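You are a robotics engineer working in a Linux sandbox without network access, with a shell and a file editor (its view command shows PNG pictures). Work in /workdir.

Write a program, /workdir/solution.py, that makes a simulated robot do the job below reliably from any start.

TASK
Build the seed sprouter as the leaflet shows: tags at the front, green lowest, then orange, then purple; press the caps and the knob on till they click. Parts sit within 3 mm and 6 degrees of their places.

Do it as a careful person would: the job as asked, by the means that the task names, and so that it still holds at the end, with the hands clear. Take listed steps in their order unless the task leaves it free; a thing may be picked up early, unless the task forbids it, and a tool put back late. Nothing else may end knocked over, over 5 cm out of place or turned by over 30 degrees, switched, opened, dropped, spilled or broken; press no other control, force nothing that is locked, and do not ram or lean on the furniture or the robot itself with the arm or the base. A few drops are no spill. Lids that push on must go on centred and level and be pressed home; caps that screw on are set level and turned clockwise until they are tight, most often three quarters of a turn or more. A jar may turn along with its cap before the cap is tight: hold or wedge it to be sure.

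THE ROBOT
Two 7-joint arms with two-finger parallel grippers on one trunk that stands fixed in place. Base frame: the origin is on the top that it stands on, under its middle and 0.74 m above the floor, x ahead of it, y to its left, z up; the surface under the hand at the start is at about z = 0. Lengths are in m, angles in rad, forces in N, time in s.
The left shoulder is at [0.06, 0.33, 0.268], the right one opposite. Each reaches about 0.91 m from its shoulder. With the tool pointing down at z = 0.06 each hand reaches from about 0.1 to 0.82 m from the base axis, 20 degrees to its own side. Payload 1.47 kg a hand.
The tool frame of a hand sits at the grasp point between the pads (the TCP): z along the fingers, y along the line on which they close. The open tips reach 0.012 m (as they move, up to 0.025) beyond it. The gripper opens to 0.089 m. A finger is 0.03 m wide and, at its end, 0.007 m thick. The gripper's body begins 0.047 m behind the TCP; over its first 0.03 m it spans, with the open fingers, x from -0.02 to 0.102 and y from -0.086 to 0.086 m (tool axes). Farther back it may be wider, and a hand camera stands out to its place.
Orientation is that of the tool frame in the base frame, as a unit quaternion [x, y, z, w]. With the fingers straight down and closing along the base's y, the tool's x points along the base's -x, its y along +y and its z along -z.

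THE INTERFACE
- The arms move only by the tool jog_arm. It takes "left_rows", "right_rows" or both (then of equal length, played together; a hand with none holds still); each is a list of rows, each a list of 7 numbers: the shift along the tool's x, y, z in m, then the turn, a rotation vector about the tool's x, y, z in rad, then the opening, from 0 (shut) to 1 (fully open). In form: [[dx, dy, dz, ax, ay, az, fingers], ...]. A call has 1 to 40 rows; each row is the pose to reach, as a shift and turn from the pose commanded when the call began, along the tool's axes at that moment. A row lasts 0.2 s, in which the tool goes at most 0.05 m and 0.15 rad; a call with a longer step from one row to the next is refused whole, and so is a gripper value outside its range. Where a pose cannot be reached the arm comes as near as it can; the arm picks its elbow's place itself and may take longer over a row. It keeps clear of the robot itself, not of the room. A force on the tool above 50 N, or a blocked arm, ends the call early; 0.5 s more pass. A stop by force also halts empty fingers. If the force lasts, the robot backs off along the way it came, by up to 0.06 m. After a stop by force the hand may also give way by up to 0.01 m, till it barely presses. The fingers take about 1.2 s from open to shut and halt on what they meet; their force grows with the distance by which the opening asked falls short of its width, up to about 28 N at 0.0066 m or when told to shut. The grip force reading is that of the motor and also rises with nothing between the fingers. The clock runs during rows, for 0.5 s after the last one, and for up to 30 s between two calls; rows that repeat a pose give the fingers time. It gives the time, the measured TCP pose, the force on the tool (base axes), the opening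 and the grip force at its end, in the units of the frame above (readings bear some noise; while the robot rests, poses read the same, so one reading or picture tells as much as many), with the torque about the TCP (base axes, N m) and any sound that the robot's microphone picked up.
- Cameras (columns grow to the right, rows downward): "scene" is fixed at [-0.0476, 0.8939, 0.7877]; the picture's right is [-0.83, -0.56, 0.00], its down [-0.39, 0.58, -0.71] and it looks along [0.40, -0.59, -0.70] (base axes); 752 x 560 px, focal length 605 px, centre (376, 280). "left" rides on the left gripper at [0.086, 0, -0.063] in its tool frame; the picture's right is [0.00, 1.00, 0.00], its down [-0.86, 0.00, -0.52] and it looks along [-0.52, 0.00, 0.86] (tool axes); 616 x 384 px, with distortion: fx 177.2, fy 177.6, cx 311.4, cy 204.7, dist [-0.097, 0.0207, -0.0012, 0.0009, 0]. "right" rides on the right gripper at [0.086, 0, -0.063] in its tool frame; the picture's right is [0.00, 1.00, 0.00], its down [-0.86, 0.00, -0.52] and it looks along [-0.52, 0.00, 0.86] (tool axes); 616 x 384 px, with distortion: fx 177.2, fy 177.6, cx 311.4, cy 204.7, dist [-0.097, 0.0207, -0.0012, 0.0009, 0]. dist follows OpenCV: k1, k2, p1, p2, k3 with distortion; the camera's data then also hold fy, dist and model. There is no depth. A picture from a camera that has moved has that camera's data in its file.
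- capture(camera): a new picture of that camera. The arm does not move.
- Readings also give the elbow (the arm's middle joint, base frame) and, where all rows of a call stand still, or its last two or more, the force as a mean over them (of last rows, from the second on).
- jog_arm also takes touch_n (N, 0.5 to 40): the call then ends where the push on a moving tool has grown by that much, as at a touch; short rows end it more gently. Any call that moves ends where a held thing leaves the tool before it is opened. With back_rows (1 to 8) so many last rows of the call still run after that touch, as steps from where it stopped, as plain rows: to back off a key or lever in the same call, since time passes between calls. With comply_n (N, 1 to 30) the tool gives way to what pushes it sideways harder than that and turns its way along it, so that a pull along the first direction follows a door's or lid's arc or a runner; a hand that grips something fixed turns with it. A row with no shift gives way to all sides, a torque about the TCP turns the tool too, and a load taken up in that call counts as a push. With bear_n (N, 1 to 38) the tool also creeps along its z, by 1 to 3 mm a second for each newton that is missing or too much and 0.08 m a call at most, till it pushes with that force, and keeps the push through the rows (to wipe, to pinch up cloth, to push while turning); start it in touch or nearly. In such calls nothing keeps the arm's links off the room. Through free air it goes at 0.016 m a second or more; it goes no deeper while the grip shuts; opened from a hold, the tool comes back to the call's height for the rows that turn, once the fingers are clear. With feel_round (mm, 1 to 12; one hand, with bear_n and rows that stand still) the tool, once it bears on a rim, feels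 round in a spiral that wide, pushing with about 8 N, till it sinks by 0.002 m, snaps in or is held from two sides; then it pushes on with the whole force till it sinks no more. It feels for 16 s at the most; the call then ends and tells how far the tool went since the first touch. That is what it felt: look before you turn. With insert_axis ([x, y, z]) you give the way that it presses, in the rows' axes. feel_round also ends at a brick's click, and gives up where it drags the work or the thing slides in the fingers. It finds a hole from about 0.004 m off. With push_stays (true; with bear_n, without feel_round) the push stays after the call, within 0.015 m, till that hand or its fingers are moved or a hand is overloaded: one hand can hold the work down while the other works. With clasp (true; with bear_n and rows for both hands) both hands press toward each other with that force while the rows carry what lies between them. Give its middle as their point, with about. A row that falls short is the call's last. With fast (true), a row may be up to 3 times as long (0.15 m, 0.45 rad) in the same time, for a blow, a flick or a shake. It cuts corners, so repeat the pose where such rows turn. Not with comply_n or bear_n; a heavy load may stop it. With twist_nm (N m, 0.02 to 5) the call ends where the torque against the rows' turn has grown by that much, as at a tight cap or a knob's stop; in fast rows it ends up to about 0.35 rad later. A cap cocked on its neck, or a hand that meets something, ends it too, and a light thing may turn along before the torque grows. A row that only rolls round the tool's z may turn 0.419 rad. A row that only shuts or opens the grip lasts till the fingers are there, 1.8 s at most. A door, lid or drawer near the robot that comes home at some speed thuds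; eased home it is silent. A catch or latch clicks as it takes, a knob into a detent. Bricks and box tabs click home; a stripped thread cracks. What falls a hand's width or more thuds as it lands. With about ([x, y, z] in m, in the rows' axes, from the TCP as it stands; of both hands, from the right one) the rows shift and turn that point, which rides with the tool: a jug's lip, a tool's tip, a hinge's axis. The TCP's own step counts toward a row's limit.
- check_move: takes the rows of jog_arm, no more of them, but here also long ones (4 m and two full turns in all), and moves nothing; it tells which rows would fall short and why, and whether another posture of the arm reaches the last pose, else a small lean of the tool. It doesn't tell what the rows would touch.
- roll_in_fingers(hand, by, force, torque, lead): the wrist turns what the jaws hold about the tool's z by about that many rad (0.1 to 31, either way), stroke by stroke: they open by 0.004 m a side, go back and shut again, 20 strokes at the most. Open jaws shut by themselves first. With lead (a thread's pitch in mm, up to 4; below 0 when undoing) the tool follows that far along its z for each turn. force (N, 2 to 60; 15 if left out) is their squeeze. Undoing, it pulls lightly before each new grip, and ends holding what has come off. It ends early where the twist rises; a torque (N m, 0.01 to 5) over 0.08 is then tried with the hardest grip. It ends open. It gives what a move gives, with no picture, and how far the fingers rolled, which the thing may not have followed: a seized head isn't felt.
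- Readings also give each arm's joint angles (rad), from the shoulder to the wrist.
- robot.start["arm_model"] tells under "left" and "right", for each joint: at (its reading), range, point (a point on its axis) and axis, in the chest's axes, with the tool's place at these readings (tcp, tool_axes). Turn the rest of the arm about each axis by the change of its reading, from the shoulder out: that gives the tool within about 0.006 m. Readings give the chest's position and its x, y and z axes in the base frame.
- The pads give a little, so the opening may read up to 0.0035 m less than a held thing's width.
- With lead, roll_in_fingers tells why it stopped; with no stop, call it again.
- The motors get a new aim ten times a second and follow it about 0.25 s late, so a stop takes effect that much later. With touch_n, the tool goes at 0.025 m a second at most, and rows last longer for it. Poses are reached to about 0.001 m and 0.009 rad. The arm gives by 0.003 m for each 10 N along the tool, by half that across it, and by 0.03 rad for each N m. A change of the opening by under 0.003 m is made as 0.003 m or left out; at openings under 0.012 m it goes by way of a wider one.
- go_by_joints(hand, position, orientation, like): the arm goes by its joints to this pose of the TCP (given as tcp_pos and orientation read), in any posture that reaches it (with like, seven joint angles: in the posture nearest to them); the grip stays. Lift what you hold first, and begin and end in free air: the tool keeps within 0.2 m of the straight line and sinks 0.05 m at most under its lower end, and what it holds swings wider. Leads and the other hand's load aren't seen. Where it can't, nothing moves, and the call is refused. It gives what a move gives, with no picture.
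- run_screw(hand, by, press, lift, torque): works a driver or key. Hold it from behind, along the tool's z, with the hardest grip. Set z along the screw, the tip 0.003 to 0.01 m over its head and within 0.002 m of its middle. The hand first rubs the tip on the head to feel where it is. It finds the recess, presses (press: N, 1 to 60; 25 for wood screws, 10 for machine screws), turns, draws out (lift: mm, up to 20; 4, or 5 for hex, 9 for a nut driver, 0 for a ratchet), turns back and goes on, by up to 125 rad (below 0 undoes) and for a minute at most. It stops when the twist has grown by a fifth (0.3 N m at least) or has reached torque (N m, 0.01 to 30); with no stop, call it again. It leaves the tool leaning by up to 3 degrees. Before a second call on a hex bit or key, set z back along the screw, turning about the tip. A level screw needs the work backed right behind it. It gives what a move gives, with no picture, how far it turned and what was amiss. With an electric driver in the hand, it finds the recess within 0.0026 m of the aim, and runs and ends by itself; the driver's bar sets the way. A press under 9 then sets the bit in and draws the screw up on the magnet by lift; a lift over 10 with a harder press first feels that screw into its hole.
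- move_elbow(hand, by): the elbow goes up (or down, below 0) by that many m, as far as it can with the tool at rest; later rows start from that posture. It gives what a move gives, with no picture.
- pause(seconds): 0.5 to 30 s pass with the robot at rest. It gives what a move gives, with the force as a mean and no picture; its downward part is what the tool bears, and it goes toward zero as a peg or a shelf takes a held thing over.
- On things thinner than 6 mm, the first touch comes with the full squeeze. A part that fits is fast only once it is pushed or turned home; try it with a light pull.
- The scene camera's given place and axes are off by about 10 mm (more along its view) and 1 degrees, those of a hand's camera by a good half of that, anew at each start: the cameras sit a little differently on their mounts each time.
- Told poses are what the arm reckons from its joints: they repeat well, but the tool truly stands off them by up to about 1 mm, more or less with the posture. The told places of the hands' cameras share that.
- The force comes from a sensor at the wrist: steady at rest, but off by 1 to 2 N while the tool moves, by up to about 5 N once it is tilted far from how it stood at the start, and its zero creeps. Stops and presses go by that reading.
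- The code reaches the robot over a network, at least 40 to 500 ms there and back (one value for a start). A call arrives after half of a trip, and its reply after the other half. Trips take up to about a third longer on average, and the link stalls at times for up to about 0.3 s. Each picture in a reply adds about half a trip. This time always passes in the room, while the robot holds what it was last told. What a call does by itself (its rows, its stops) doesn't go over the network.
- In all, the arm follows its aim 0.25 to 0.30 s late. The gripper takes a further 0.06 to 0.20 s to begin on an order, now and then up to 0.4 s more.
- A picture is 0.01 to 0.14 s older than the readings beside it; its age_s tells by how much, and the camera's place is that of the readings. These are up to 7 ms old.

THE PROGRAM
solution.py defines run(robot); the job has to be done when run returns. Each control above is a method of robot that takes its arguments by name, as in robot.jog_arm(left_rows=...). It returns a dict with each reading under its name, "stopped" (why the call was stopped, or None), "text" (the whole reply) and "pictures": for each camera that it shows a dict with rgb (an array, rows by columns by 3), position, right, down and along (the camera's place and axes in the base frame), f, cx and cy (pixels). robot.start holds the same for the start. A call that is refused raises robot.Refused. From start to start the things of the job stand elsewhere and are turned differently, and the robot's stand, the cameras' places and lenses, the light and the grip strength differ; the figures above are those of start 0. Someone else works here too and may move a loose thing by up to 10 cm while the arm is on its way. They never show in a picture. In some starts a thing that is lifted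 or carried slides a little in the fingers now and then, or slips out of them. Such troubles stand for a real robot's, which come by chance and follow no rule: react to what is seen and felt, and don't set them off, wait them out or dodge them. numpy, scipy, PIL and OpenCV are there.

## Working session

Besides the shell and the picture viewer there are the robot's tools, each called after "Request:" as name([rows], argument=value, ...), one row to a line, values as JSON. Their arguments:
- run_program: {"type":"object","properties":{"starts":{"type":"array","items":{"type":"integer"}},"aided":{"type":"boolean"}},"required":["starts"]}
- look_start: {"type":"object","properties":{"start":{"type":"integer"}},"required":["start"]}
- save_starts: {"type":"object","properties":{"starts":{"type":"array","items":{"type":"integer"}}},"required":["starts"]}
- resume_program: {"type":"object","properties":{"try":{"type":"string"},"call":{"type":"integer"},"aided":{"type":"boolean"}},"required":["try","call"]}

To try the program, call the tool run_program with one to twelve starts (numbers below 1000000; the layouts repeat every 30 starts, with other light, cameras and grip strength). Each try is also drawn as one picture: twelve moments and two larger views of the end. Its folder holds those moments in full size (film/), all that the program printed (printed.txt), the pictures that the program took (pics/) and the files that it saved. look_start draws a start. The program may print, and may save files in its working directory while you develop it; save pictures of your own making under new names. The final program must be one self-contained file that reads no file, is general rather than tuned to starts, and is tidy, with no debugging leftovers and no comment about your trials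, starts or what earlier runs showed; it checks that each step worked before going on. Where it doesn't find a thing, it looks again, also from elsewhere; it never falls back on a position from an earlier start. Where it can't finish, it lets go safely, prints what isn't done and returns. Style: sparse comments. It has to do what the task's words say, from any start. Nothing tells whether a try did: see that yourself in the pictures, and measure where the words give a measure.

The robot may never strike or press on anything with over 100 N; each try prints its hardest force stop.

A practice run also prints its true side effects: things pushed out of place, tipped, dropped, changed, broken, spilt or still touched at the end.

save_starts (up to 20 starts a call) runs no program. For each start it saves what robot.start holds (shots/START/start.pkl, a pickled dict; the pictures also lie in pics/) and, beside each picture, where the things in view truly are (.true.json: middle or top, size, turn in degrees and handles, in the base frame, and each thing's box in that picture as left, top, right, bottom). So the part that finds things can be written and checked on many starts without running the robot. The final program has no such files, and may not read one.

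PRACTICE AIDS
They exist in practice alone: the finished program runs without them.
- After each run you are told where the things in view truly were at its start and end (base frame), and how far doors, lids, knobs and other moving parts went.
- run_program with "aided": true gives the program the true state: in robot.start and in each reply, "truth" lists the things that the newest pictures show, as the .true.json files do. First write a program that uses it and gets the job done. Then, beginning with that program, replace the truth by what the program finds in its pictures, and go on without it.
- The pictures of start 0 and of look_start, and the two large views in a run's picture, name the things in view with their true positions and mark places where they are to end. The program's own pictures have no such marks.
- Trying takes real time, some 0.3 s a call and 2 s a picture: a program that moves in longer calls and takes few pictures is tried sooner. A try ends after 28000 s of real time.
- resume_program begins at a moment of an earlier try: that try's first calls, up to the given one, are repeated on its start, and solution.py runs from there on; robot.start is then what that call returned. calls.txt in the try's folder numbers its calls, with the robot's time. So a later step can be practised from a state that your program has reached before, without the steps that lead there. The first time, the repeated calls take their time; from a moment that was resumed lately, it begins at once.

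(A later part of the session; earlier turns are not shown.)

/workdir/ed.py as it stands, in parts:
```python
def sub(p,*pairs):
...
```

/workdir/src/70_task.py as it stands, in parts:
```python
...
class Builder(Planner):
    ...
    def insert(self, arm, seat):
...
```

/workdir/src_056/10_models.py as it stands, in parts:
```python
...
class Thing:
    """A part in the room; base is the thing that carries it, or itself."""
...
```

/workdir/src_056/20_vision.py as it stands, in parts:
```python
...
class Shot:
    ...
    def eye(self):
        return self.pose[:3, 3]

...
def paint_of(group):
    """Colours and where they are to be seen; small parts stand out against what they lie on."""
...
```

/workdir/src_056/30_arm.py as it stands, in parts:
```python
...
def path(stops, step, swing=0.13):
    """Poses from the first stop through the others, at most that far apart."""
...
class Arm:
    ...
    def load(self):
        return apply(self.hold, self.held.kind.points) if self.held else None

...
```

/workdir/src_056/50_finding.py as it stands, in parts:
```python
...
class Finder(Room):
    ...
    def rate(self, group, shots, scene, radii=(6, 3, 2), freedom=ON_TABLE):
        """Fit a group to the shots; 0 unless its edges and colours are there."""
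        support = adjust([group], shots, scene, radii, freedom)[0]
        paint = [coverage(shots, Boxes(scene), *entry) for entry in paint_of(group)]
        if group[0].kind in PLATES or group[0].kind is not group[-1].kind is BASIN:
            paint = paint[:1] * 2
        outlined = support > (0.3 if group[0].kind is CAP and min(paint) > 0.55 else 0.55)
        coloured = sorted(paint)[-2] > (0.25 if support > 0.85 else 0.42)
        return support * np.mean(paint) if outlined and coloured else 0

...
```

```bash
cd /workdir && cat src/20_vision.py; ls runs | tail -15; cat runs/*start231/printed.txt; cat runs/*start234/printed.txt
```

```text
ON_TABLE = np.array([0.02, 0.02, 1e-6, 1e-6, 1e-6, 0.2])
EDGE_ON = np.array([2e-5, 0.02, 1e-6, 1e-6, 1e-6, 0.2])
AT_REST = np.array([0.02, 0.02, 1e-6, 1e-6, 1e-6, 0.003])
ANY_WAY = np.array([0.02, 0.02, 0.02, 0.2, 0.2, 0.2])
UNSEEN = 0.35
WOOD = np.array([0, -0.39, -0.87])
MOUNT_ERROR = np.array([0.006, 0.006, 0.008, 0.012, 0.012, 0.012])


def ramp(x, zero, one):
    return np.clip((x - zero) / (one - zero), 0, 1)


def white_balance(rgb):
    """Gains that take out a camera's colour cast, judged by the wood in its picture."""
    logs = np.log(np.float32(rgb) + 8).reshape(-1, 3)
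    red, green, blue = logs.T
    wood = logs[(red > 4.3) & (abs(red - green - 0.5) < 0.38) & (green - blue > 0.25)]
    cast = np.median(np.vstack([wood - wood[:, :1], WOOD]), 0) - WOOD
    return np.exp(0.85 * (cast.max() - cast))


def colour_maps(image):
    red, green, blue = np.log(image + 8).transpose(2, 0, 1)
    g, b, tint = green - red, blue - red, green - blue
    wood = ramp(g, -0.12, -0.22) * ramp(g, -0.75, -0.6) * ramp(tint, 0.1, 0.22)
    light = image.max(2) / np.median(np.append(image[..., 0][wood > 0.9], 170))
    plain = ramp(g, -0.22, -0.12) * ramp(g, 0.2, 0.1) * ramp(b, -0.55, -0.38)
    orange = ramp(tint, 0.4, 0.6) * ramp(image @ ORANGE / np.exp(0.35 * red), 11, 14.5)
    maps = {"wood": wood,
            "pale": ramp(g, -0.25, -0.15) * ramp(g, 0.25, 0.15) * ramp(light, 0.35, 0.65),
            "white": plain * ramp(light, 0.85, 1.1),
            "green": ramp(g, -0.15, 0.02) * ramp(tint, 0.3, 0.45),
            "teal": ramp(g, -0.02, 0.08) * ramp(tint, 0.6, 0.45) * ramp(light, 1.05, 0.85),
            "red": ramp(g, -0.7, -0.9) * ramp(b, -0.75, -1.0),
            "purple": ramp(g, -0.3, -0.45) * ramp(tint, 0.1, -0.15),
            "orange": cv2.morphologyEx(orange, cv2.MORPH_CLOSE, np.ones((7, 7)))}
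    return {name: np.float32(values) for name, values in maps.items()}


def sample(image, uv, method=cv2.INTER_LINEAR):
    return cv2.remap(image, np.float32(uv), None, method)


def lever(frame, points, gradient):
    """How a measure with this gradient changes when the points move by a twist in frame."""
    g = gradient @ frame[:3, :3]
    return np.c_[g, np.cross(apply(inv(frame), points), g)]


class Shot:
    """A hand camera's picture; free marks the pixels that the robot does not cover."""

    def __init__(self, picture, arm, links):
        self.arm = arm
        self.told = np.eye(4)
        self.told[:3] = np.transpose([picture[k] for k in ("right", "down", "along", "position")])
        self.lens = np.array([[picture["f"], 0, picture["cx"] - 0.5],
                              [0, picture["fy"], picture["cy"] - 0.5], [0, 0, 1]])
        self.dist = np.array(picture["dist"])
        balanced = np.minimum(picture["rgb"] * arm.gains, 255)
        self.image = cv2.GaussianBlur(np.float32(balanced), (0, 0), 0.6)
        self.colours = colour_maps(self.image)
        self.free = self.uncovered(arm.hand(arm.pose)[:-2], links)

    def uncovered(self, hand, links):
        rows, columns = self.image.shape[:2]
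        uv = np.dstack(np.meshgrid(np.arange(0.5, columns, 2), np.arange(0.5, rows, 2)))
        rays = cv2.undistortPoints(uv.reshape(-1, 1, 2), self.lens, self.dist)[:, 0]
        rays = np.c_[rays, np.ones(len(rays))]
        rays /= norm(rays, axis=1, keepdims=True)

        def covered(balls, grow):
            centres = apply(inv(self.pose), balls[:, :3])
            along = np.maximum(rays @ centres.T, 0)
            inside = along ** 2 - (centres ** 2).sum(1) + (balls[:, 3] + grow) ** 2
            entry = np.where(inside > 0, along - np.sqrt(abs(inside)), 9).min(1)
            hit = (entry < 9) & (apply(self.pose, rays * entry[:, None])[:, 2] > 0)
            hit = hit.reshape(uv.shape[:2])
            return cv2.resize(np.uint8(hit), (columns, rows), interpolation=cv2.INTER_NEAREST)

        fingers = cv2.dilate(covered(hand, 0.012) & (self.image.max(2) < 40), np.ones((5, 5)))
        free = np.float32((fingers | covered(hand, 0.002) | covered(links, -0.005)) == 0)
        free[:3] = free[-45:] = free[:, :3] = free[:, -3:] = 0
        return free

    @property
    def pose(self):
        return self.told @ twist(self.arm.mount)

    @property
    def eye(self):
        return self.pose[:3, 3]

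    def project(self, points):
        q = apply(inv(self.pose), points)
        x, y = (np.clip(q[..., k] / np.maximum(q[..., 2], 1e-6), -5, 5) for k in (0, 1))
        k1, k2, p1, p2, k3 = self.dist
        r = x * x + y * y
        scale = 1 + r * (k1 + r * (k2 + r * k3)) + 2 * (p1 * y + p2 * x)
        bent = np.stack([x * scale + p2 * r, y * scale + p1 * r], -1)
        return bent @ self.lens[:2, :2] + self.lens[:2, 2]

    def outline(self, corners):
        """Points along the silhouette of a convex body, and its direction at each."""
        q = apply(inv(self.pose), corners)
        if q[:, 2].min() < 0.01:
            return np.zeros((2, 0, 3))
        a = corners[cv2.convexHull(np.float32(q[:, :2] / q[:, 2:]), returnPoints=False)[:, 0]]
        b = np.roll(a, -1, axis=0)
        lengths = np.minimum(norm(self.project(b) - self.project(a), axis=1), 160) + 1e-9
        along = np.arange(1.5, lengths.sum(), 3)
        side = np.searchsorted(lengths.cumsum(), along)
        rest = (lengths.cumsum()[side] - along) / lengths[side]
        return b[side] - (b - a)[side] * rest[:, None], (b - a)[side]

    def edges(self, thing, own, others, radius):
        """The thing's edge points in view: gradient and offset (px) to the picture's edges."""
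        eye = self.eye
        close = radius <= 3 and norm(thing.middle - eye) < 0.25
        pieces = []
        for figures, depth in ((thing.kind.bodies, 2), (thing.kind.marks * int(close), 1)):
            for corners, contrast in figures:
                points, ways = self.outline(apply(thing.pose, corners))
                keep = ~own.hide(eye, eye + (points - eye) * depth, -0.6 * MM)
                pieces.append(np.c_[points, ways, np.tile(contrast, (len(points), 1))][keep])
        pieces = np.vstack(pieces + [np.zeros((0, 9))])
        if len(pieces):
            free = sample(self.free, self.project(pieces[None, :, :3]))[0] > 0.99
            pieces = pieces[free & ~others.hide(eye, pieces[:, :3], MM)]
        if not len(pieces):
            return None
        points, ways, contrast = np.hsplit(pieces, 3)
        uv = self.project(points)
        outward = (self.project(points + 1e-3 * ways) - uv)[:, ::-1] * [1, -1]
        outward /= norm(outward, axis=1, keepdims=True) + 1e-12
        steps = np.arange(-radius - 1, radius + 1.01, 0.25)
        across = uv[:, None] + steps[:, None] * outward[:, None]
        profile = sample(self.image, across, cv2.INTER_CUBIC)
        rise = np.einsum("nsc,nc->ns", profile[:, :-4] - profile[:, 4:], contrast)
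        before, at, after, steps = rise[:, :-2], rise[:, 1:-1], rise[:, 2:], steps[3:-3]
        peak = (at >= np.maximum(before, after)) & (at > 6)
        merit = peak * at * np.exp(-0.5 * (steps / radius) ** 2)
        best = np.arange(len(points)), merit.argmax(1)
        bend = np.minimum(before - 2 * at + after, -1e-6)[best]
        offset = steps[best[1]] + 0.125 * (before - after)[best] / bend
        gradient = np.transpose([((self.project(points + 1e-5 * e) - uv) * outward).sum(1) / 1e-5
                                 for e in np.eye(3)])
        return points, gradient, np.where(merit[best] > 0, offset, 1e3)


def move_group(group, T):
    for thing in group:
        thing.pose = T @ thing.pose


def adjust(groups, shots, scene, radii, freedom=ON_TABLE, frame=None, arms=()):
    """Fit rigid groups of things, and the camera mounts of arms, to the edges in the shots.

    Returns the share of each group's visible outline that lies on an edge.
    """
    sigma = np.concatenate([freedom] * len(groups) + [MOUNT_ERROR] * len(arms))
    total = np.concatenate([np.zeros(6 * len(groups))] + [arm.mount for arm in arms])
    for radius in radii:
        frames = [shift(*g[0].middle) if frame is None else frame for g in groups]
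        rows = [np.zeros((0, len(sigma) + 2))]
        for k, thing in [(k, thing) for k, group in enumerate(groups) for thing in group]:
            others = Boxes([t for t in {*scene, *groups[k]} if t is not thing])
            own = Boxes([t for t in groups[k] if len(t.kind.bodies + t.kind.marks) > 1])
            for shot in shots:
                found = shot.edges(thing, own, others, radius)
                if not found:
                    continue
                points, gradient, offset = found
                block = np.zeros((len(points), len(sigma) // 6, 6))
                block[:, k] = lever(frames[k], points, gradient)
                if shot.arm in arms:
                    mount = len(groups) + arms.index(shot.arm)
                    block[:, mount] = -lever(shot.pose, points, gradient)
                rows.append(np.c_[block.reshape(len(points), -1), offset, np.full(len(points), k)])
        rows = np.vstack(rows)
        J, offset, owner = rows[:, :-2], rows[:, -2], rows[:, -1]
        step = np.zeros(len(sigma))
        for scale in radius * np.array([0.8, 0.5, 0.35, 0.25, 0.25]):
            weight = (offset < 100) / (1 + ((J @ step - offset) / scale) ** 2)
            step = np.linalg.solve(J.T * weight @ J + np.diag(sigma ** -2.0),
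                                   J.T @ (weight * offset) - total / sigma ** 2)
        total += step
        for group, F, v in zip(groups, frames, step.reshape(-1, 6)):
            move_group(group, F @ twist(v) @ inv(F))
        for arm, v in zip(arms, step.reshape(-1, 6)[len(groups):]):
            arm.mount = arm.mount + v
    agrees = abs(J @ step - offset) < 1.0
    return [agrees[owner == k].sum() / ((owner == k).sum() + 2) for k in range(len(groups))]


def blend(shots, weights, colour, points):
    maps = [1 - s.colours[colour[4:]] if colour.startswith("not ") else s.colours[colour]
            for s in shots]
    values = [sample(m, shot.project(points)) for m, shot in zip(maps, shots)]
    return (np.einsum("s...,s...", weights, values) + 1e-3 * UNSEEN) / (np.sum(weights, 0) + 1e-3)


def steepness(shot, points, facing=EZ):
    way = shot.eye - points
    cosine = np.maximum(way @ facing / norm(way, axis=-1), 0)
    return sample(shot.free, shot.project(points)) * cosine ** 6


def coverage(shots, boxes, colour, points, facing=EZ):
    """How much of these points is seen in that colour."""
    weights = [steepness(s, points[None], facing) * ~boxes.hide(s.eye, points, -0.6 * MM)
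               for s in shots]
    return blend(shots, weights, colour, points[None]).mean()


def paint_of(group):
    """Colours and where they are to be seen; small parts stand out against what they lie on."""
    first = group[0]
    # From afar, the orange tag cannot be told from the rack's wood.
    group = [t for t in group if t.kind is not TAGS[1]] if first.kind is RACK else [first]
    paint = [(colour, apply(t.pose, points)) for t in group for colour, points in t.kind.paint]
    if len(paint) == 1 and first.kind is not RACK:
        colour, points = paint[0]
        around = first.middle + dots(range(-60, 61, 3), range(-60, 61, 3), [0])
        around = around[abs(Boxes(group).distance(around) - 5 * MM) < 3 * MM]
        paint += [(colour, 2 * first.middle - points),
                  ("not " + colour if first.fallen else "wood", around)]
    return [(colour, np.vstack([p for c, p in paint if c == colour])) for colour in dict(paint)]


class Chart:
    """Shots laid over the table and the supports on it and blended, steep views counting most."""

    def __init__(self, shots, boxes, middle, reach, cell, supports=()):
        self.shots, self.cell, self.layers = shots, cell, {}
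        xs, ys = (np.arange(m - r, m + r, cell) for m, r in zip(middle, reach))
        self.grid = np.stack(np.meshgrid(xs, ys, [0.0], indexing="ij"), -1)[:, :, 0]
        self.grid[..., 2] = Boxes(supports).floor(self.grid.reshape(-1, 3)).reshape(len(xs), -1)
        coarse = self.grid[2::4, 2::4] + 0.01 * EZ
        self.open = [cv2.resize(np.float32(~boxes.hide(s.eye, coarse.reshape(-1, 3), 0))
                                .reshape(coarse.shape[:2]), (len(ys), len(xs))) for s in shots]

    def layer(self, colour, z):
        if (colour, z) not in self.layers:
            points = self.grid + z * EZ
            weights = [steepness(s, points) * seen for s, seen in zip(self.shots, self.open)]
            self.layers[colour, z] = np.float32(blend(self.shots, weights, colour, points))
        return self.layers[colour, z]

    def match(self, colour, points):
        n = int(abs(points[:, :2]).max() / self.cell) + 1
        cells, levels = np.int32(np.round(points[:, :2] / self.cell)) + n, points[:, 2].round(2)
        score = 0
        for level in np.unique(levels):
            kernel = np.zeros((2 * n + 1, 2 * n + 1), np.float32)
            np.add.at(kernel, tuple(cells[levels == level].T), 1 / len(points))
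            layer = self.layer(colour, points[levels == level, 2].mean().round(3))
            score = score + cv2.filter2D(layer, -1, kernel, borderType=cv2.BORDER_CONSTANT)
        return score

    def peaks(self, group, count):
        """The level moves that bring a group onto the places which look most like it."""
        home, paint = shift(*-group[0].middle[:2]), paint_of(group)
        step, span = {CAP: (30, 180), KNOB: (45, 180), RACK: (4, 360), LEAFLET: (4, 360),
                      **dict.fromkeys(PLATES, (6, 180))}.get(group[0].kind, (6, 90))
        turns = [turn(EZ * yaw * DEG) @ home for yaw in wrap(np.arange(0, span, step), span)]
        scores = np.prod([[self.match(c, apply(T, p)) for T in turns] for c, p in paint], 0)
        best, found = scores.max(0), []
        for _ in range(count):
            i, j = np.unravel_index(best.argmax(), best.shape)
            if best[i, j] > 0.05:
                found.append(shift(*self.grid[i, j]) @ turns[scores[:, i, j].argmax()])
            best[norm(self.grid - self.grid[i, j], axis=2) < max(group[0].kind.radius, 0.018)] = 0
        return found
053_start204
054_start204
055_start204
056_start207
056_start209
056_start210
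056_start211
056_start212
056_start213
056_start214
056_start215
056_start216
056_start226
056_start231
056_start234
Setback: no way to take the cap.
Setback: no way to take the cap.
Setback: no way to take the cap.
Setback: the green tag left the fingers.
Setback: the fingers missed the cap.
Setback: the divider left the fingers.
Stopped: list index out of range. Not done: divider, lid, knob.
Setback: the fingers missed the cap.
Setback: the cap is not where it was.
Setback: the cap is not where it was.
Setback: the fingers missed the cap.
Setback: the fingers missed the cap.
Setback: the fingers missed the cap.
Setback: the fingers missed the cap.
Setback: the fingers missed the cap.
Setback: the fingers missed the cap.
The sprouter is built.
```

```bash
cd /workdir && cat src/60_planning.py; cat dev_log.py dev_resume.py dev_fresh.py build.sh t204.py
```

```text
def both_ways(*spots):
    return [(x, y, yaw + half) for x, y, yaw in spots for half in (0, 180)]


Grip = namedtuple("Grip", "width slack depth spots")
Plan = namedtuple("Plan", "cost arm hold width goal")
NO_PLAN = Plan(np.inf, None, None, None, None)
ALL_ROUND = [(0, 0, yaw) for yaw in range(0, 360, 30)]
GRIPS = {TRAY: Grip(3, 19, 22, both_ways((0, 56.3, 0), (56.5, 0, 90), (-56.5, 0, 90))),
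         SIEVE: Grip(3, 19, 18, both_ways((0, 0, 90), (0, -24, 90), (0, 24, 90))),
         DIVIDER: Grip(3, 13, 13.5, [(20, 0, 0), (-20, 0, 180)]),
         LID: Grip(10, 18, 13, ALL_ROUND),
         KNOB: Grip(24, 14, 17, ALL_ROUND),
         CAP: Grip(14.6, 11, 14, ALL_ROUND),
         **{tag: Grip(3, 13, 14, both_ways((0, 0, 0))) for tag in TAGS}}
TILTS = np.radians([0, 20, -20, 35, -35, 42, -42, 52, -52])
RELEASE = 7 * MM
HANDOVER = 28 * MM
MEETING = shift(0.36, 0, 0.22)
DEAD_END = 12


def upright(pose):
    return pose[2, 2] > 0.6


def leaning(pose):
    return pose[2, 2] < 0.9999


def pinch(frame, tilt):
    """Tool pose with the fingertips at a frame's origin; a tilted finger uses its lower corner."""
    return frame @ DOWN @ turn(EY * tilt) @ shift(6.6 * MM * np.sign(tilt), 0, -TIP)


def room_beside(hand, boxes):
    return (boxes.distance(hand[:, :3] + 5 * MM * EZ) - hand[:, 3]).min()


def grasps(kind, pose):
    """Tool poses that take a part, each with the width between the fingers and a price."""
    grip = GRIPS[kind]
    if upright(pose):
        tilts, rises = TILTS[:7 if kind in ROUND else 5], (0, 5) if leaning(pose) else (0,)
        for rise, tilt, (x, y, yaw) in product(rises, tilts, grip.spots):
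            z = kind.height - (grip.depth - rise - 7.3 * abs(np.sin(tilt))) * MM
            price = rise / 2 + 4 * abs(tilt) + (0.5 + 2 * abs(tilt)) * (kind is SIEVE and y != 0)
            yield pinch(pose @ flat(x * MM, y * MM, z, yaw * DEG), tilt), grip.width * MM, price
        return
    half_width, half_depth, half_height = kind.halves[0]
    # This slanted grasp serves a part both lying and standing.
    frame = flat(0, 15 * MM - half_height, max(half_depth, 6.4 * MM), -PI / 2)
    slanted = inv(lying(kind)) @ pinch(frame, 58 * DEG)
    on_its_head = upright(reversed_pose(kind, pose))
    if 2 * half_width < FULL_OPENING:
        for T in alike(kind, reversed_pose(kind, pose)) if on_its_head else [pose]:
            yield T @ slanted, 2 * half_width, 0
    if on_its_head:
        return
    aside = HANDOVER if kind is DIVIDER else min(half_width + 1.7 * MM, 15 * MM)
    variants = [(tilt, 0) for tilt in TILTS] + [(0, aside), (0, -aside)]
    offsets = [(0, 0), (4 * MM, 0), (-4 * MM, 0)] + [(0, 0.17), (0, -0.17)] * (kind in ROUND)
    # Held across its corners, a round part can at least be lifted out of a tight spot.
    askew = [(0, skew * DEG) for skew in range(-40, 41, 10) if skew and kind in ROUND]
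    ways = [*product(offsets, variants), *product(askew, [(0, 0), (0, 4 * MM), (0, -4 * MM)])]
    for ((y, skew), (tilt, x)), quarter in product(ways, range(4)):
        across, along = (half_width, half_height) if quarter % 2 else (half_height, half_width)
        width = 2 * (across * np.cos(skew) + along * abs(np.sin(skew)) - MM * bool(skew))
        z = max(half_depth - 5 * MM, 0.7 * MM) + 6.8 * MM * abs(np.sin(tilt))
        frame = pose @ inv(lying(kind)) @ flat(0, 0, z, quarter * PI / 2 + skew) @ shift(x, y)
        price = 2 * abs(tilt) + 200 * abs(y) + min(8 * abs(skew), 1.6)
        if kind in ROUND:
            price += 60 * abs(x) + 1 - quarter % 2
        if width < FULL_OPENING:
            yield pinch(frame, tilt), width, price


class Planner(Finder):
    """Chooses the arm, the grasp and, where one grasp will not do, a place to set a part down."""

    def effort(self, arm, T, opening, boxes):
        """The price of working at a tool pose and of rising from it."""
        if T[2, 2] > -0.45:
            return np.inf
        found = []
        for P in (backed(T, rise) for rise in (0, 0.03, 0.06)):
            found.append(arm.posture(P))
            if not found[-1] or self.clearance(arm, found[-1][0], boxes, P, opening) < 0.3 * MM:
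                return np.inf
        postures, costs = zip(*found)
        hand, links = arm.hand(T, FULL_OPENING), arm.forward(postures[0])[1][3:]
        room = (boxes.distance(links[:, :3]) - links[:, 3]).min()
        gaps = (ball_gap(hand, arm.column),
                ball_gap(np.vstack([hand, arm.balls(postures[-1])]), self.other(arm).stand))
        crowding = sum(max(0.1 - g, 0) + 20 * max(0.03 - g, 0) for g in gaps)
        crossing = max(-T[1, 3] * arm.outward, 0)
        return max(costs) + 8 * crowding + 1.5 * crossing + 50 * max(0.035 - room, 0)

    def opening(self, arm, T, kind, width):
        return width + GRIPS[kind].slack * MM if self.escape(arm, T) is None else FULL_OPENING

    def takes(self, thing, pose, extra=(), enough=np.inf):
        """Ways to take the thing at pose, cheapest first."""
        boxes = self.obstacles(thing)
        points = apply(pose, thing.kind.points)
        touching = [t for t in self.things if Boxes([t]).distance(points).min() < 4 * MM]
        around = self.obstacles(*self.group(thing), *touching, extra=extra)
        found = []
        for (T, width, price), arm in product(grasps(thing.kind, pose), self.arms):
            opening = self.opening(arm, T, thing.kind, width)
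            hand = arm.hand(T, opening)
            room = (around.distance(hand[:, :3]) - hand[:, 3]).min()
            if room > 4 * MM:
                cost = price + 50 * max(0.02 - room, 0) + self.effort(arm, T, opening, boxes)
                cost += 400 * max(5 * MM - room_beside(hand, boxes), 0)
                cost += sum(0.3 + (gap(T, tried)[1] < 0.4) for a, tried in thing.failed if a is arm)
                if cost < np.inf:
                    found.append(Plan(cost, arm, inv(T) @ pose, width, None))
            if len(found) >= enough:
                break
        return sorted(found, key=lambda plan: plan.cost)

    def eased(self, arm, thing, tool):
        """A grasp shifted a little, if that keeps the fingers off what stands beside the thing."""
        boxes = self.obstacles(thing)
        poses = [shift(*way) @ tool for way in dots(range(-3, 4), range(-3, 4), [0])]
        return max(poses, key=lambda T: min(room_beside(arm.hand(T, arm.opening), boxes), 3 * MM)
                   - 0.3 * gap(T, tool)[0])

    def direct(self, thing, takes, goals):
        boxes, best = self.obstacles(thing), NO_PLAN
        for take, goal in product(takes, goals):
            if take.cost < best.cost - 0.1:
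                tool = goal @ inv(take.hold)
                cost = take.cost + self.effort(take.arm, tool, take.width + RELEASE, boxes)
                if cost < best.cost:
                    best = take._replace(cost=cost, goal=goal)
        return best

    def free_spots(self, thing):
        """Empty places on the table, those that are roomy and handy for both arms first."""
        spots = dots(range(200, 701, 25), range(-600, 601, 25), [0])
        edge = np.array([self.on_table(spot) for spot in spots])
        reach = np.array([norm((spots - arm.shoulder)[:, :2], axis=1) for arm in self.arms])
        room = np.min([self.obstacles(thing).distance(spots), edge - 0.04], 0) - thing.kind.radius
        room = np.minimum(room, reach.min(0) - 0.21)
        merit = room.clip(max=0.08) - 0.1 * reach.max(0) - 0.2 * (reach.min(0) - 0.5).clip(0)
        chosen = []
        for k in np.argsort(-merit):
            if room[k] > 0.015 and all(norm(spots[k] - spot) > 0.07 for spot in chosen):
                chosen.append(spots[k])
        return chosen[:16]

    def detour(self, thing, takes, attitude, goals):
        """A plan to set the thing down in that attitude, where it can be taken on to goals.

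        Without goals, it is to be stood up on the same spot afterwards.
        """
        best, grown = NO_PLAN, [Thing(SPROUTER, self.basin.pose)]
        for rank, spot in enumerate(self.free_spots(thing)):
            poses = [flat(*spot, k * PI / 6) @ attitude for k in range(12)]
            for pose in poses[:1] if thing.kind in ROUND and upright(attitude) else poses:
                first = self.direct(thing, takes[:8], alike(thing.kind, pose))
                if first.cost < best.cost:
                    second = self.direct(thing, self.takes(thing, pose, grown, 12),
                                         goals or alike(thing.kind, shift(*spot)))
                    cost = first.cost + min(second.cost, DEAD_END)
                    best = first._replace(cost=cost) if cost < best.cost else best
            if takes and best.cost < takes[0].cost + 0.8 + 0.2 * rank:
                break
        return best

    def meeting(self, thing, takes):
        """A plan to hold a lying plate out by one end, its top toward the other hand."""
        plans = [self.direct(thing, [take],
                             alike(thing.kind, MEETING @ turn(EX * take.arm.outward * PI / 4)))
                 for take in takes if abs(take.hold[0, 3]) > 0.9 * HANDOVER]
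        return min(plans, key=lambda plan: plan.cost, default=NO_PLAN)

    def dragging(self, thing):
        """A plan to slide a part over the table, under the fingertips, to where it can be taken."""
        boxes, points = self.obstacles(thing), apply(thing.pose, thing.kind.points)
        if points[:, 2].min() > 3 * MM:
            return NO_PLAN
        top = thing.middle + thing.kind.halves[0, 1] * EZ
        least = min(boxes.distance(points).min(), 0) - MM
        ways = [about_z(k * PI / 6)[0] * length for k in range(12) for length in (0.025, 0.05)]
        ways.sort(key=lambda v: 0.3 * norm(v) - boxes.distance(points + v).clip(0, 0.04).mean())
        for way in ways:
            goal = shift(*way) @ thing.pose
            if (all(boxes.distance(points + way * k / 5).min() > least for k in range(6))
                    and self.on_table(top + way) > 0.02 and self.takes(thing, goal, enough=1)):
                break
        else:
            return NO_PLAN
        best = NO_PLAN
        for tilt, yaw, arm in product(TILTS, np.arange(12) * PI / 6, self.arms):
            corner = shift(*6.8 * MM * np.sign(tilt) * np.array([np.cos(tilt), 0, np.sin(tilt)]))
            T = pinch(flat(*top, yaw_of(thing.pose) + yaw) @ corner, tilt)
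            cost = 4 * abs(tilt) + sum(self.effort(arm, P, 0, boxes) for P in (T, shift(*way) @ T))
            if cost < best.cost:
                best = Plan(cost, arm, inv(T) @ thing.pose, 0, goal)
        return best

    def plan(self, thing, seat, aside=False):
        """The next transfer of a thing toward its seat, and whether it ends there."""
        kind, takes, goals = thing.kind, self.takes(thing, thing.pose), alike(thing.kind, seat)
        if upright(thing.pose):
            plan = NO_PLAN if aside or leaning(thing.pose) else self.direct(thing, takes, goals)
            if plan.cost < np.inf:
                return plan, True
            plan = self.detour(thing, takes, np.eye(4), goals)
        else:
            if kind is DIVIDER:
                plan = self.meeting(thing, takes)
            else:
                slanted = [take for take in takes if take.hold[2, 2] < -0.8]
                plan = self.detour(thing, slanted, np.eye(4), goals)
            if plan.cost > 3:
                turned = self.detour(thing, takes, lying(kind), None)
                plan = turned if turned.cost < plan.cost - 1.5 else plan
            if plan.cost == np.inf:
                plan = self.dragging(thing)
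        if plan.cost == np.inf:
            raise Blocked("no way to take the " + kind.name)
        return plan, False


import pickle,time,traceback
np.set_printoptions(precision=2,suppress=True,linewidth=170)
LOG=open('log.txt','w',buffering=1);STATE={'n':0,'clock':0,'truth':None,'shots':[]}
def note(*a): print('#%d t%.0f'%(STATE['n'],STATE['clock']),*[round(float(x),3) if isinstance(x,(float,np.floating)) else x for x in a],file=LOG)
Builder.note=Arm.note=staticmethod(note)
class Spy:
    def __init__(s,r): s.r=r;s.start=r.start;s.Refused=r.Refused
    def __getattr__(s,name):
        def f(**k):
            try: r=getattr(s.r,name)(**k)
            except s.Refused as e: note('REFUSED',name,e);raise
            STATE['n']+=1;STATE['clock']=r.get('clock',STATE['clock'])
            if r.get('truth') and name=='capture': STATE['truth']=r['truth']
            if name!='capture':
                sd=k.get('hand') or ('left' if 'left_rows' in k else 'right')
                o={a:b for a,b in k.items() if 'rows' not in a and name=='jog_arm'}
                ex=[l for l in r['text'].split('\n') if l and not l.startswith(('stops so far','left_','right_','chest','clock','left joints','right joints'))];ex=[l.replace('the force on the tool changed by as much as was asked','TOUCH').split('; the commanded')[0] for l in ex]
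                if o or r['stopped'] or ex or name!='jog_arm':
                    note('   ',name,sd,o,'pos',np.array(r[sd+'_tcp_pos'])*1000,'F',r[sd+'_wrist_force'],'w',r[sd+'_gripper_width'],' / '.join(ex)[:330])
            return r
        return f
_shoot=Builder.shoot
def shoot(self,arm,reply=None):
    reply=reply or self.robot.capture(camera=arm.side)
    sh=_shoot(self,arm,reply)
    pic=dict(reply['pictures'][arm.side]);pic['rgb']=None
    STATE['shots'].append(dict(n=STATE['n'],side=arm.side,pic=pic,arms=[(b.q,b.pose,b.width) for b in self.arms],mounts=[b.mount for b in self.arms],
        things=[(t.kind.name,t.pose,t.base.kind.name) for t in self.things],held=self.things.index(arm.held) if arm.held in self.things else None,truth=reply.get('truth'),table=getattr(self,'table',None)))
    return sh
Builder.shoot=shoot
def traced(name,show):
    f=getattr(Builder,name)
    def g(self,*a,**k):
        t=time.process_time();r=f(self,*a,**k);s=show(self,r,*a)
        if s is not None: note(name,*s,'(%.1fs)'%(time.process_time()-t))
        return r
    setattr(Builder,name,g)
traced('rate',lambda s,r,g,sh,*a:(g[0].kind.name,r,g[0].middle*1000) if a[1:] and len(sh)==1 else None)
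traced('take_stock',lambda s,r,*a:([g[0].kind.name for g in r[0]],[b.mount*1000 for b in s.arms]))
traced('study_basin',lambda s,r,*a:([b.mount*1000 for b in s.arms],))
traced('face',lambda s,r,t,sh,*a:(t.kind.name,r,len(sh)) if t in s.things and (t.kind is BASIN or not r or len(sh)>1) else None)
traced('overlook',lambda s,r,*a:a)
NM={'green tag':'mung','orange tag':'lentil','purple tag':'radish','sieve':'seed sieve','lid':'sprouter lid'}
def true_of(t):
    m=apply(t.pose,(t.kind.corners.min(0)+t.kind.corners.max(0))/2)
    c=sorted([x for x in STATE['truth'] or [] if NM.get(t.kind.name,t.kind.name) in x['name']],key=lambda x:norm(x['centre']-m))
    return ((m*1000).round(),'tilt %.0f'%(np.arccos(np.clip(t.pose[2,2],-1,1))/DEG))+(('err',((m-c[0]['centre'])*1000).round(),'true tilt',c[0]['tilt']) if c else ())
traced('find_part',lambda s,r,t:true_of(t))
traced('plan',lambda s,r,*a:())
_run=run
def run(robot):
    try: _run(Spy(robot))
    except Exception: note(traceback.format_exc());print('CRASH')
    note('end');pickle.dump(STATE['shots'],open('shots.pkl','wb'))

import glob
RES=eval(open('/workdir/resume.txt').read())
def restore(robot):
    d=glob.glob('/workdir/runs/'+RES['run']+'*')[0];S=pickle.load(open(d+'/shots.pkl','rb'))
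    s=[x for x in S if x['n']>=RES['shot']][0]
    st=pickle.load(open('/workdir/shots/%d/start.pkl'%(int(d.split('start')[-1])%30),'rb'))
    st.update({k:v for k,v in robot.start.items()});robot.start=st
    STATE['n']=RES['call']
    W=Builder(robot);K={k.name:k for k in KIT+TAGS+[DIVIDER]}
    for a,m in zip(W.arms,s['mounts']): a.mount=m
    W.things=[Thing(K[n],p) for n,p,b in s['things']]
    for t,(n,p,b) in zip(W.things,s['things']):
        if n=='cap': t.pose=y_down(CAP,p)
        if b!=n: t.base=next(x for x in W.things if x.kind.name==b)
    arm=W.arms[s['side']=='right'];W.table=s['table']
    if s['held'] is not None: arm.held=W.things[s['held']];arm.hold=arm.first_hold=inv(s['arms'][s['side']=='right'][1])@arm.held.pose;arm.opening=0
    return W,arm
def _run(robot):
    W,arm=restore(robot)
    todo=list(steps())[len(W.group(W.basin))-1:][:RES.get('steps',99)]
    if 'code' in RES: exec(open(RES['code']).read(),{**globals(),**locals()});return
    if arm.held:
        kind,seat=todo.pop(0)
        goal=min(alike(kind,W.basin.pose@seat),key=lambda T:gap(T,arm.held.pose)[1])
        W.insert(arm,inv(W.basin.pose)@goal)
    for kind,seat in todo: W.fetch(kind,seat)


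traced('measure',lambda s,r,t,sh:(t.kind.name,r,t.pose[:3,3]*1000,yaw_of(t.pose)/DEG) if len(sh)>1 else None)
traced('close_on',lambda s,r,arm,t,w:(w*1000,arm.width*1000))
def _run(robot):
    st=pickle.load(open('/workdir/shots/24/start.pkl','rb'))
    pics={s:robot.capture(camera=s)['pictures'][s] for s in ('left','right')}
    st.update(robot.start);st['pictures']=pics;robot.start=st
    W=Builder(robot)
    shots=W.overview();missing,hints=W.take_stock(shots)
    W.table=table_outline(Chart(shots,W.obstacles(),*TABLE,0.01),[t for t in W.things if t.kind is not LEAFLET])
    W.study_basin(shots)
    for t in W.things: note(t.kind.name,t.pose[:3,3]*1000,yaw_of(t.pose)/DEG)
    W.things=[t for t in W.things if t.kind is not CAP]+[Thing(CAP,shift(.201,.049)),Thing(CAP,shift(.35,-.349))]
    cap=Thing(CAP,shift(.49,-.25));W.things.append(cap);cap.astray=True
    for _ in range(8):
        W.attempt(cap,dict(steps())[CAP],aside=True)
        if upright(cap.pose) and not cap.astray: break
#!/bin/bash
cd /workdir
if [ $# = 0 ]; then cat src/*.py | grep -v "self.note(" > solution.py; else cat src/*.py "$@" > solution.py; fi
python3 -m py_compile solution.py
import cv2,json,glob,sys,numpy as np
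d='runs/'+sys.argv[1];a,b=float(sys.argv[2]),float(sys.argv[3]);C=np.array([float(x) for x in sys.argv[4:7]]);R=float(sys.argv[7]);st=int(sys.argv[8]) if len(sys.argv)>8 else 1
T={int(l.split()[0]):float(l.split()[1]) for l in open(d+'/calls.txt') if l[0].isdigit()}
ims=[]
for f in sorted(glob.glob(d+'/pics/*_[lr]*.png'),key=lambda f:int(f.split('/')[-1].split('_')[0])):
    n=int(f.split('/')[-1].split('_')[0])
    if not a<=T.get(n,0)<=b: continue
    j=json.load(open(f[:-3]+'json'));g=np.linspace(R,-R,160)
    P=C+np.stack([*np.meshgrid(g,g,indexing='ij'),np.zeros((160,160))],-1)
    q=(P-j['position'])@np.array([j['right'],j['down'],j['along']]).T
    if q[80,80,2]<.03: continue
    uv=cv2.projectPoints(q.reshape(-1,3),np.zeros(3),np.zeros(3),np.array([[j['f'],0,j['cx']],[0,j['fy'],j['cy']],[0,0,1]]),np.array(j['dist']))[0].reshape(160,160,2)
    im=cv2.remap(cv2.imread(f),np.float32(uv),None,cv2.INTER_CUBIC);cv2.putText(im,'%d t%d'%(n,T.get(n,0)),(2,12),0,.45,(255,255,255),1);ims.append(im)
ims=ims[::st][:32];ims+=[ims[0]*0]*(-len(ims)%8);print(len(ims))
cv2.imwrite('v/a.png',np.vstack([np.hstack(ims[i:i+8]) for i in range(0,len(ims),8)]))
```

```bash
cd /workdir && cat src/00_geom.py src/10_models.py; ls runs/056_start234 runs/056_start234/pics | head -20; head -5 runs/056_start234/calls.txt
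```

```text
"""Builds the three-storey seed sprouter. Poses are 4 x 4 matrices in the base frame."""
from collections import namedtuple
from contextlib import suppress
from functools import lru_cache
from itertools import product

import cv2
import numpy as np
from scipy.spatial.transform import Rotation

MM = 0.001
PI = np.pi
DEG = PI / 180
EX, EY, EZ = np.eye(3)
inv = np.linalg.inv
norm = np.linalg.norm


def wrap(angle, period=2 * PI):
    return (angle + period / 2) % period - period / 2


def shift(x=0.0, y=0.0, z=0.0):
    T = np.eye(4)
    T[:3, 3] = x, y, z
    return T


def turn(vector):
    T = np.eye(4)
    T[:3, :3] = cv2.Rodrigues(np.asarray(vector, float))[0]
    return T


def turn_about(point, vector):
    return shift(*point) @ turn(vector) @ shift(*-point)


def twist(v):
    return shift(*v[:3]) @ turn(v[3:6])


def untwist(T):
    return np.r_[T[:3, 3], Rotation.from_matrix(T[:3, :3]).as_rotvec()]


def flat(x, y, z, yaw):
    return shift(x, y, z) @ turn(EZ * yaw)


def yaw_of(T):
    return np.arctan2(T[1, 0], T[0, 0])


def apply(T, points):
    return np.asarray(points) @ T[:3, :3].T + T[:3, 3]


def raised(T, height):
    return shift(z=height) @ T


def gap(A, B):
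    v = untwist(inv(A) @ B)
    return norm(v[:3]), norm(v[3:])


def box(x0, x1, y0, y1, z0, z1):
    """Corners of a box whose bounds are given in mm."""
    return np.array([[x, y, z] for x in (x0, x1) for y in (y0, y1) for z in (z0, z1)]) * MM


def slab(half, z0, z1):
    return box(-half, half, -half, half, z0, z1)


def cylinder(radius, z0, z1, x=0.0, y=0.0):
    a = np.arange(32) * PI / 16
    return np.vstack([np.c_[x + radius * np.cos(a), y + radius * np.sin(a), np.full(32, z)]
                      for z in (z0, z1)]) * MM


# Colour changes met when crossing an edge from outside to inside.
PALE = np.array([-0.3, 0.3, 1.0])
MINT = np.array([-1.0, 0.8, 0.4])
GREEN = np.array([-1.0, 1.0, 0.0])
RED = np.array([0.5, -1.0, 0.0])
PURPLE = np.array([0.0, -1.0, 1.0])
ORANGE = np.array([0.8, 0.0, -1.2])
DARK = np.full(3, -1 / 3)


def dots(xs, ys, zs):
    return np.array([[x, y, z] for x in xs for y in ys for z in zs]) * MM


def quartered(points):
    return [apply(turn(EZ * k * PI / 2), points) for k in range(4)]


def squares(halves, z):
    return np.vstack([side for h in halves
                      for side in quartered(dots(np.linspace(-h, h, h // 3 + 2)[1:], [h], [z]))])


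def circles(radii, z, x=0.0, y=0.0):
    return np.vstack([cylinder(r, z, z, x, y)[:32:2] for r in radii])


class Kind:
    """Shape of a part; the origin is under its middle and its front faces -y.

    solids are boxes that fill it. bodies are convex pieces seen by their silhouette and marks
    flat figures on upward faces. paint tells which colour is seen where. front is the feature
    that shows which way it faces: its colour, points on it, points beside it and its normal.
    blank is where a plate lacks its colour. folds is the symmetry about z.
    """

    def __init__(self, name, solids, bodies=(), paint=(), marks=(), front=None, blank=None,
                 folds=1):
        self.name, self.bodies, self.marks = name, list(bodies), list(marks)
        self.paint, self.front, self.blank, self.folds = list(paint), front, blank, folds
        self.middles = np.array([s.mean(0) for s in solids])
        self.halves = np.array([np.ptp(s, axis=0) / 2 for s in solids])
        self.corners = np.vstack(solids)
        self.height = self.corners[:, 2].max()
        self.radius = norm(self.corners[:, :2], axis=1).max()
        self.points = np.vstack([
            dots(*[np.linspace(a, b, int((b - a) / 20) + 2) for a, b in zip(s[0] / MM, s[-1] / MM)])
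            for s in solids])


def walls(inner, outer, z0, z1):
    return [wall for a, b in ((inner, outer), (-outer, -inner))
            for wall in (box(a, b, -outer, outer, z0, z1), box(-outer, outer, a, b, z0, z1))]


def plate_kind(name, half, height, colour, contrast, blank):
    plate = box(-half, half, -1.5, 1.5, 0, height)
    paint = [(colour, dots(range(2 - half, half - 1, 3), [0], [height - 3]))]
    return Kind(name, [plate], [(plate, contrast)], paint, blank=blank, folds=2)


def round_kind(name, radius, height, colour, contrast):
    body = np.vstack([cylinder(radius, 1, height - 1), cylinder(radius - 1, 0, height)])
    paint = [(colour, cylinder(radius * 0.6, 3, height - 3)[::4])]
    return Kind(name, [slab(radius, 0, height)], [(body, contrast)], paint, folds=24)


BASIN = Kind("basin", [slab(72, 0, 10), *walls(55, 64, 10, 46)],
             [(slab(64, 10, 46), GREEN), (slab(71.7, 1, 9.5), GREEN)],
             [("teal", squares([48, 55, 62], 28)), ("wood", squares([75, 81, 87], 28))],
             front=("pale", dots(range(-30, 31, 6), [-64], [20, 32]),
                    dots([-50, -43, 43, 50], [-64], [20, 32]), 0.5 * EZ - EY))
HOLDER = box(-20.5, 20.5, -83, -73.2, 8, 21)
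TRAY = Kind("tray",
            [slab(53, 0, 4), *walls(55, 58, 6, 42), HOLDER,
             box(-20.5, 20.5, -75, -56, 8, 11), box(22, 30, 22, 30, 6, 21)],
            [(np.vstack([slab(58, 6, 42), slab(53, 0, 0)]), MINT), (HOLDER, PALE)],
            [("pale", squares([30, 46, 51, 56], 8)), ("pale", squares([46, 51, 56], 40)),
             ("wood", squares([63, 68, 73], 24))],
            marks=[(box(-17.4, 17.4, -79.8, -76.2, 21, 21), DARK)],
            front=("pale", dots(range(-18, 19, 6), [-81.4, -74.7], [21]),
                   dots([-34, -28, 28, 34], [-81.4, -74.7], [21]), EZ))
SIEVE = Kind("sieve", [slab(51, 0, 6), box(-1.5, 1.5, -49, 49, 6, 28)], [(slab(51, 4.5, 6), PALE)],
             [("white", squares([15, 35, 42, 48], 6)), ("wood", squares([55, 60, 65], 6))],
             marks=[(cylinder(8.5, 6, 6, 26, 26), DARK)],
             front=("wood", circles([2, 4], 4, 26, 26), circles([13], 6, 26, 26), EZ))
LID = Kind("lid", [slab(58, 0, 10), slab(5, 10, 25)], [(slab(58, 6, 10), GREEN)],
           [("green", squares([15, 30, 48, 54], 9)), ("wood", squares([62, 67, 72], 9))],
           marks=[(bar, DARK) for y in (37, 43)
                  for bar in quartered(box(-20, 20, y - 1, y + 1, 10.2, 10.2))], folds=4)
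DIVIDER = plate_kind("divider", 49, 22, "green", GREEN, dots([-1, 0, 1], [0], range(2, 9)))
TAGS = [plate_kind(colour + " tag", 17, 26, colour, contrast,
                   dots(range(-12, 13), [0], range(16, 22)))
        for colour, contrast in (("green", GREEN), ("orange", ORANGE), ("purple", PURPLE))]
CAP = round_kind("cap", 7.3, 24, "red", RED)
KNOB = round_kind("knob", 12, 24, "white", PALE)
ROUND = CAP, KNOB
PLATES = DIVIDER, *TAGS
LARGE = TRAY, SIEVE, LID
SLOTS = (40, -40, 0)
# The rack's solid goes on into the table, so that depth in it counts from its top.
RACK = Kind("rack", [box(-113, 63.5, -55, 55, -13, 13)],
            paint=[("wood", dots(range(-110, 61, 10), [-60, -20, 20, 60], [19]))])
SPROUTER = Kind("sprouter", [box(-60, 60, -83, 60, 0, 165)])
LEAN = turn(-EX * 30 * DEG)
LEAFLET = Kind("leaflet", [box(-212, 212, 15 * k, 175, 26 * k, 26 * k + 28) for k in range(10)],
               [(apply(LEAN, box(-210, 210, 0, 0, 3, 297)), PALE)],
               [("white", apply(LEAN, dots(range(-204, 205, 8), [0], [10, 60]))),
                ("wood", dots(range(-204, 205, 8), [-8, -16], [0])),
                ("wood", dots([-222, -232, 222, 232], range(0, 50, 8), [0]))])


class Thing:
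    """A part in the room; base is the thing that carries it, or itself."""

    def __init__(self, kind, pose, fallen=False):
        self.kind, self.pose, self.base = kind, pose, self
        self.fallen, self.astray, self.checked = fallen, False, False
        self.failed, self.guesses, self.setbacks, self.doubts = [], [], 0, 0

    @property
    def middle(self):
        return apply(self.pose, EZ * self.kind.height / 2)


class Boxes:
    """The solids of some things, for distance and line-of-sight queries."""

    def __init__(self, things):
        frames = [inv(t.pose @ shift(*m)) for t in things for m in t.kind.middles]
        self.frames = np.array(frames).reshape(-1, 4, 4)
        self.halves = np.array([h for t in things for h in t.kind.halves]).reshape(-1, 1, 3)

    def local(self, points):
        return points @ self.frames[:, :3, :3].transpose(0, 2, 1) + self.frames[:, None, :3, 3]

    def distance(self, points):
        d = abs(self.local(points)) - self.halves
        return (norm(np.maximum(d, 0), axis=2) + np.minimum(d.max(2), 0)).min(0, initial=1.0)

    def floor(self, points):
        """Height of the highest broad solid under or over each point."""
        over = (abs(self.local(points)) < self.halves + 2 * MM)[..., :2].all(2)
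        tops = inv(self.frames)[:, 2, 3:] + self.halves[..., 2]
        return (tops * over * (self.halves[..., :2].min(2) > 0.03)).max(0, initial=0.0)

    def hide(self, eye, points, grow):
        start = self.local(eye[None])
        way = self.local(points) - start + 1e-12
        halves = np.maximum(self.halves + grow, 1e-5)
        a, b = (-halves - start) / way, (halves - start) / way
        enter, leave = np.minimum(a, b).max(2), np.maximum(a, b).min(2)
        return ((enter < leave) & (leave > 0) & (enter < 1)).any(0)
runs/056_start234:
calls.txt
film
film.png
pics
printed.txt
solution.py

runs/056_start234/pics:
000_left.json
000_left.png
000_right.json
000_right.png
000_scene.json
000_scene.png
006_left.json
006_left.png
010_left.json
010_left.png
013_left.json
1 1.6 s jog_arm
2 2.4 s jog_arm
3 5.2 s jog_arm
4 7.9 s jog_arm
5 8.0 s capture
```

```bash
cd /workdir && python3 - <<'E'
import pickle,solution as S,numpy as np
print(len(S.paint_of([S.Thing(S.RACK,np.eye(4))])))
E
python3 - <<'E'
import sys;sys.path.insert(0,'/workdir')
from ed import sub
sub('/workdir/src/50_finding.py','sorted(paint)[-2] >','min(sorted(paint)[-2:]) >')
E
cd /workdir; ./build.sh; cat shots/24/*scene*.true.json | python3 -c "
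import json,sys
d=json.load(sys.stdin)
for t in (d if isinstance(d,list) else d['things']): print(t['name'],t.get('centre'),t.get('turn'))"; wc -l runs/056_start234/calls.txt; tail -1 runs/056_start234/calls.txt; ls runs/056_start234/pics/*.png | wc -l
```

```text
1
659 runs/056_start234/calls.txt
659 1436.0 s jog_arm
134Traceback (most recent call last):
  File "<stdin>", line 3, in <module>
  File "/workdir/ed.py", line 2, in sub
    p='/workdir/'+p;s=open(p).read()
                      ~~~~^^^
FileNotFoundError: [Errno 2] No such file or directory: '/workdir//workdir/src/50_finding.py'
cat: 'shots/24/*scene*.true.json': No such file or directory
Traceback (most recent call last):
  File "<string>", line 3, in <module>
    d=json.load(sys.stdin)
json.decoder.JSONDecodeError: Expecting value: line 1 column 1 (char 0)
```

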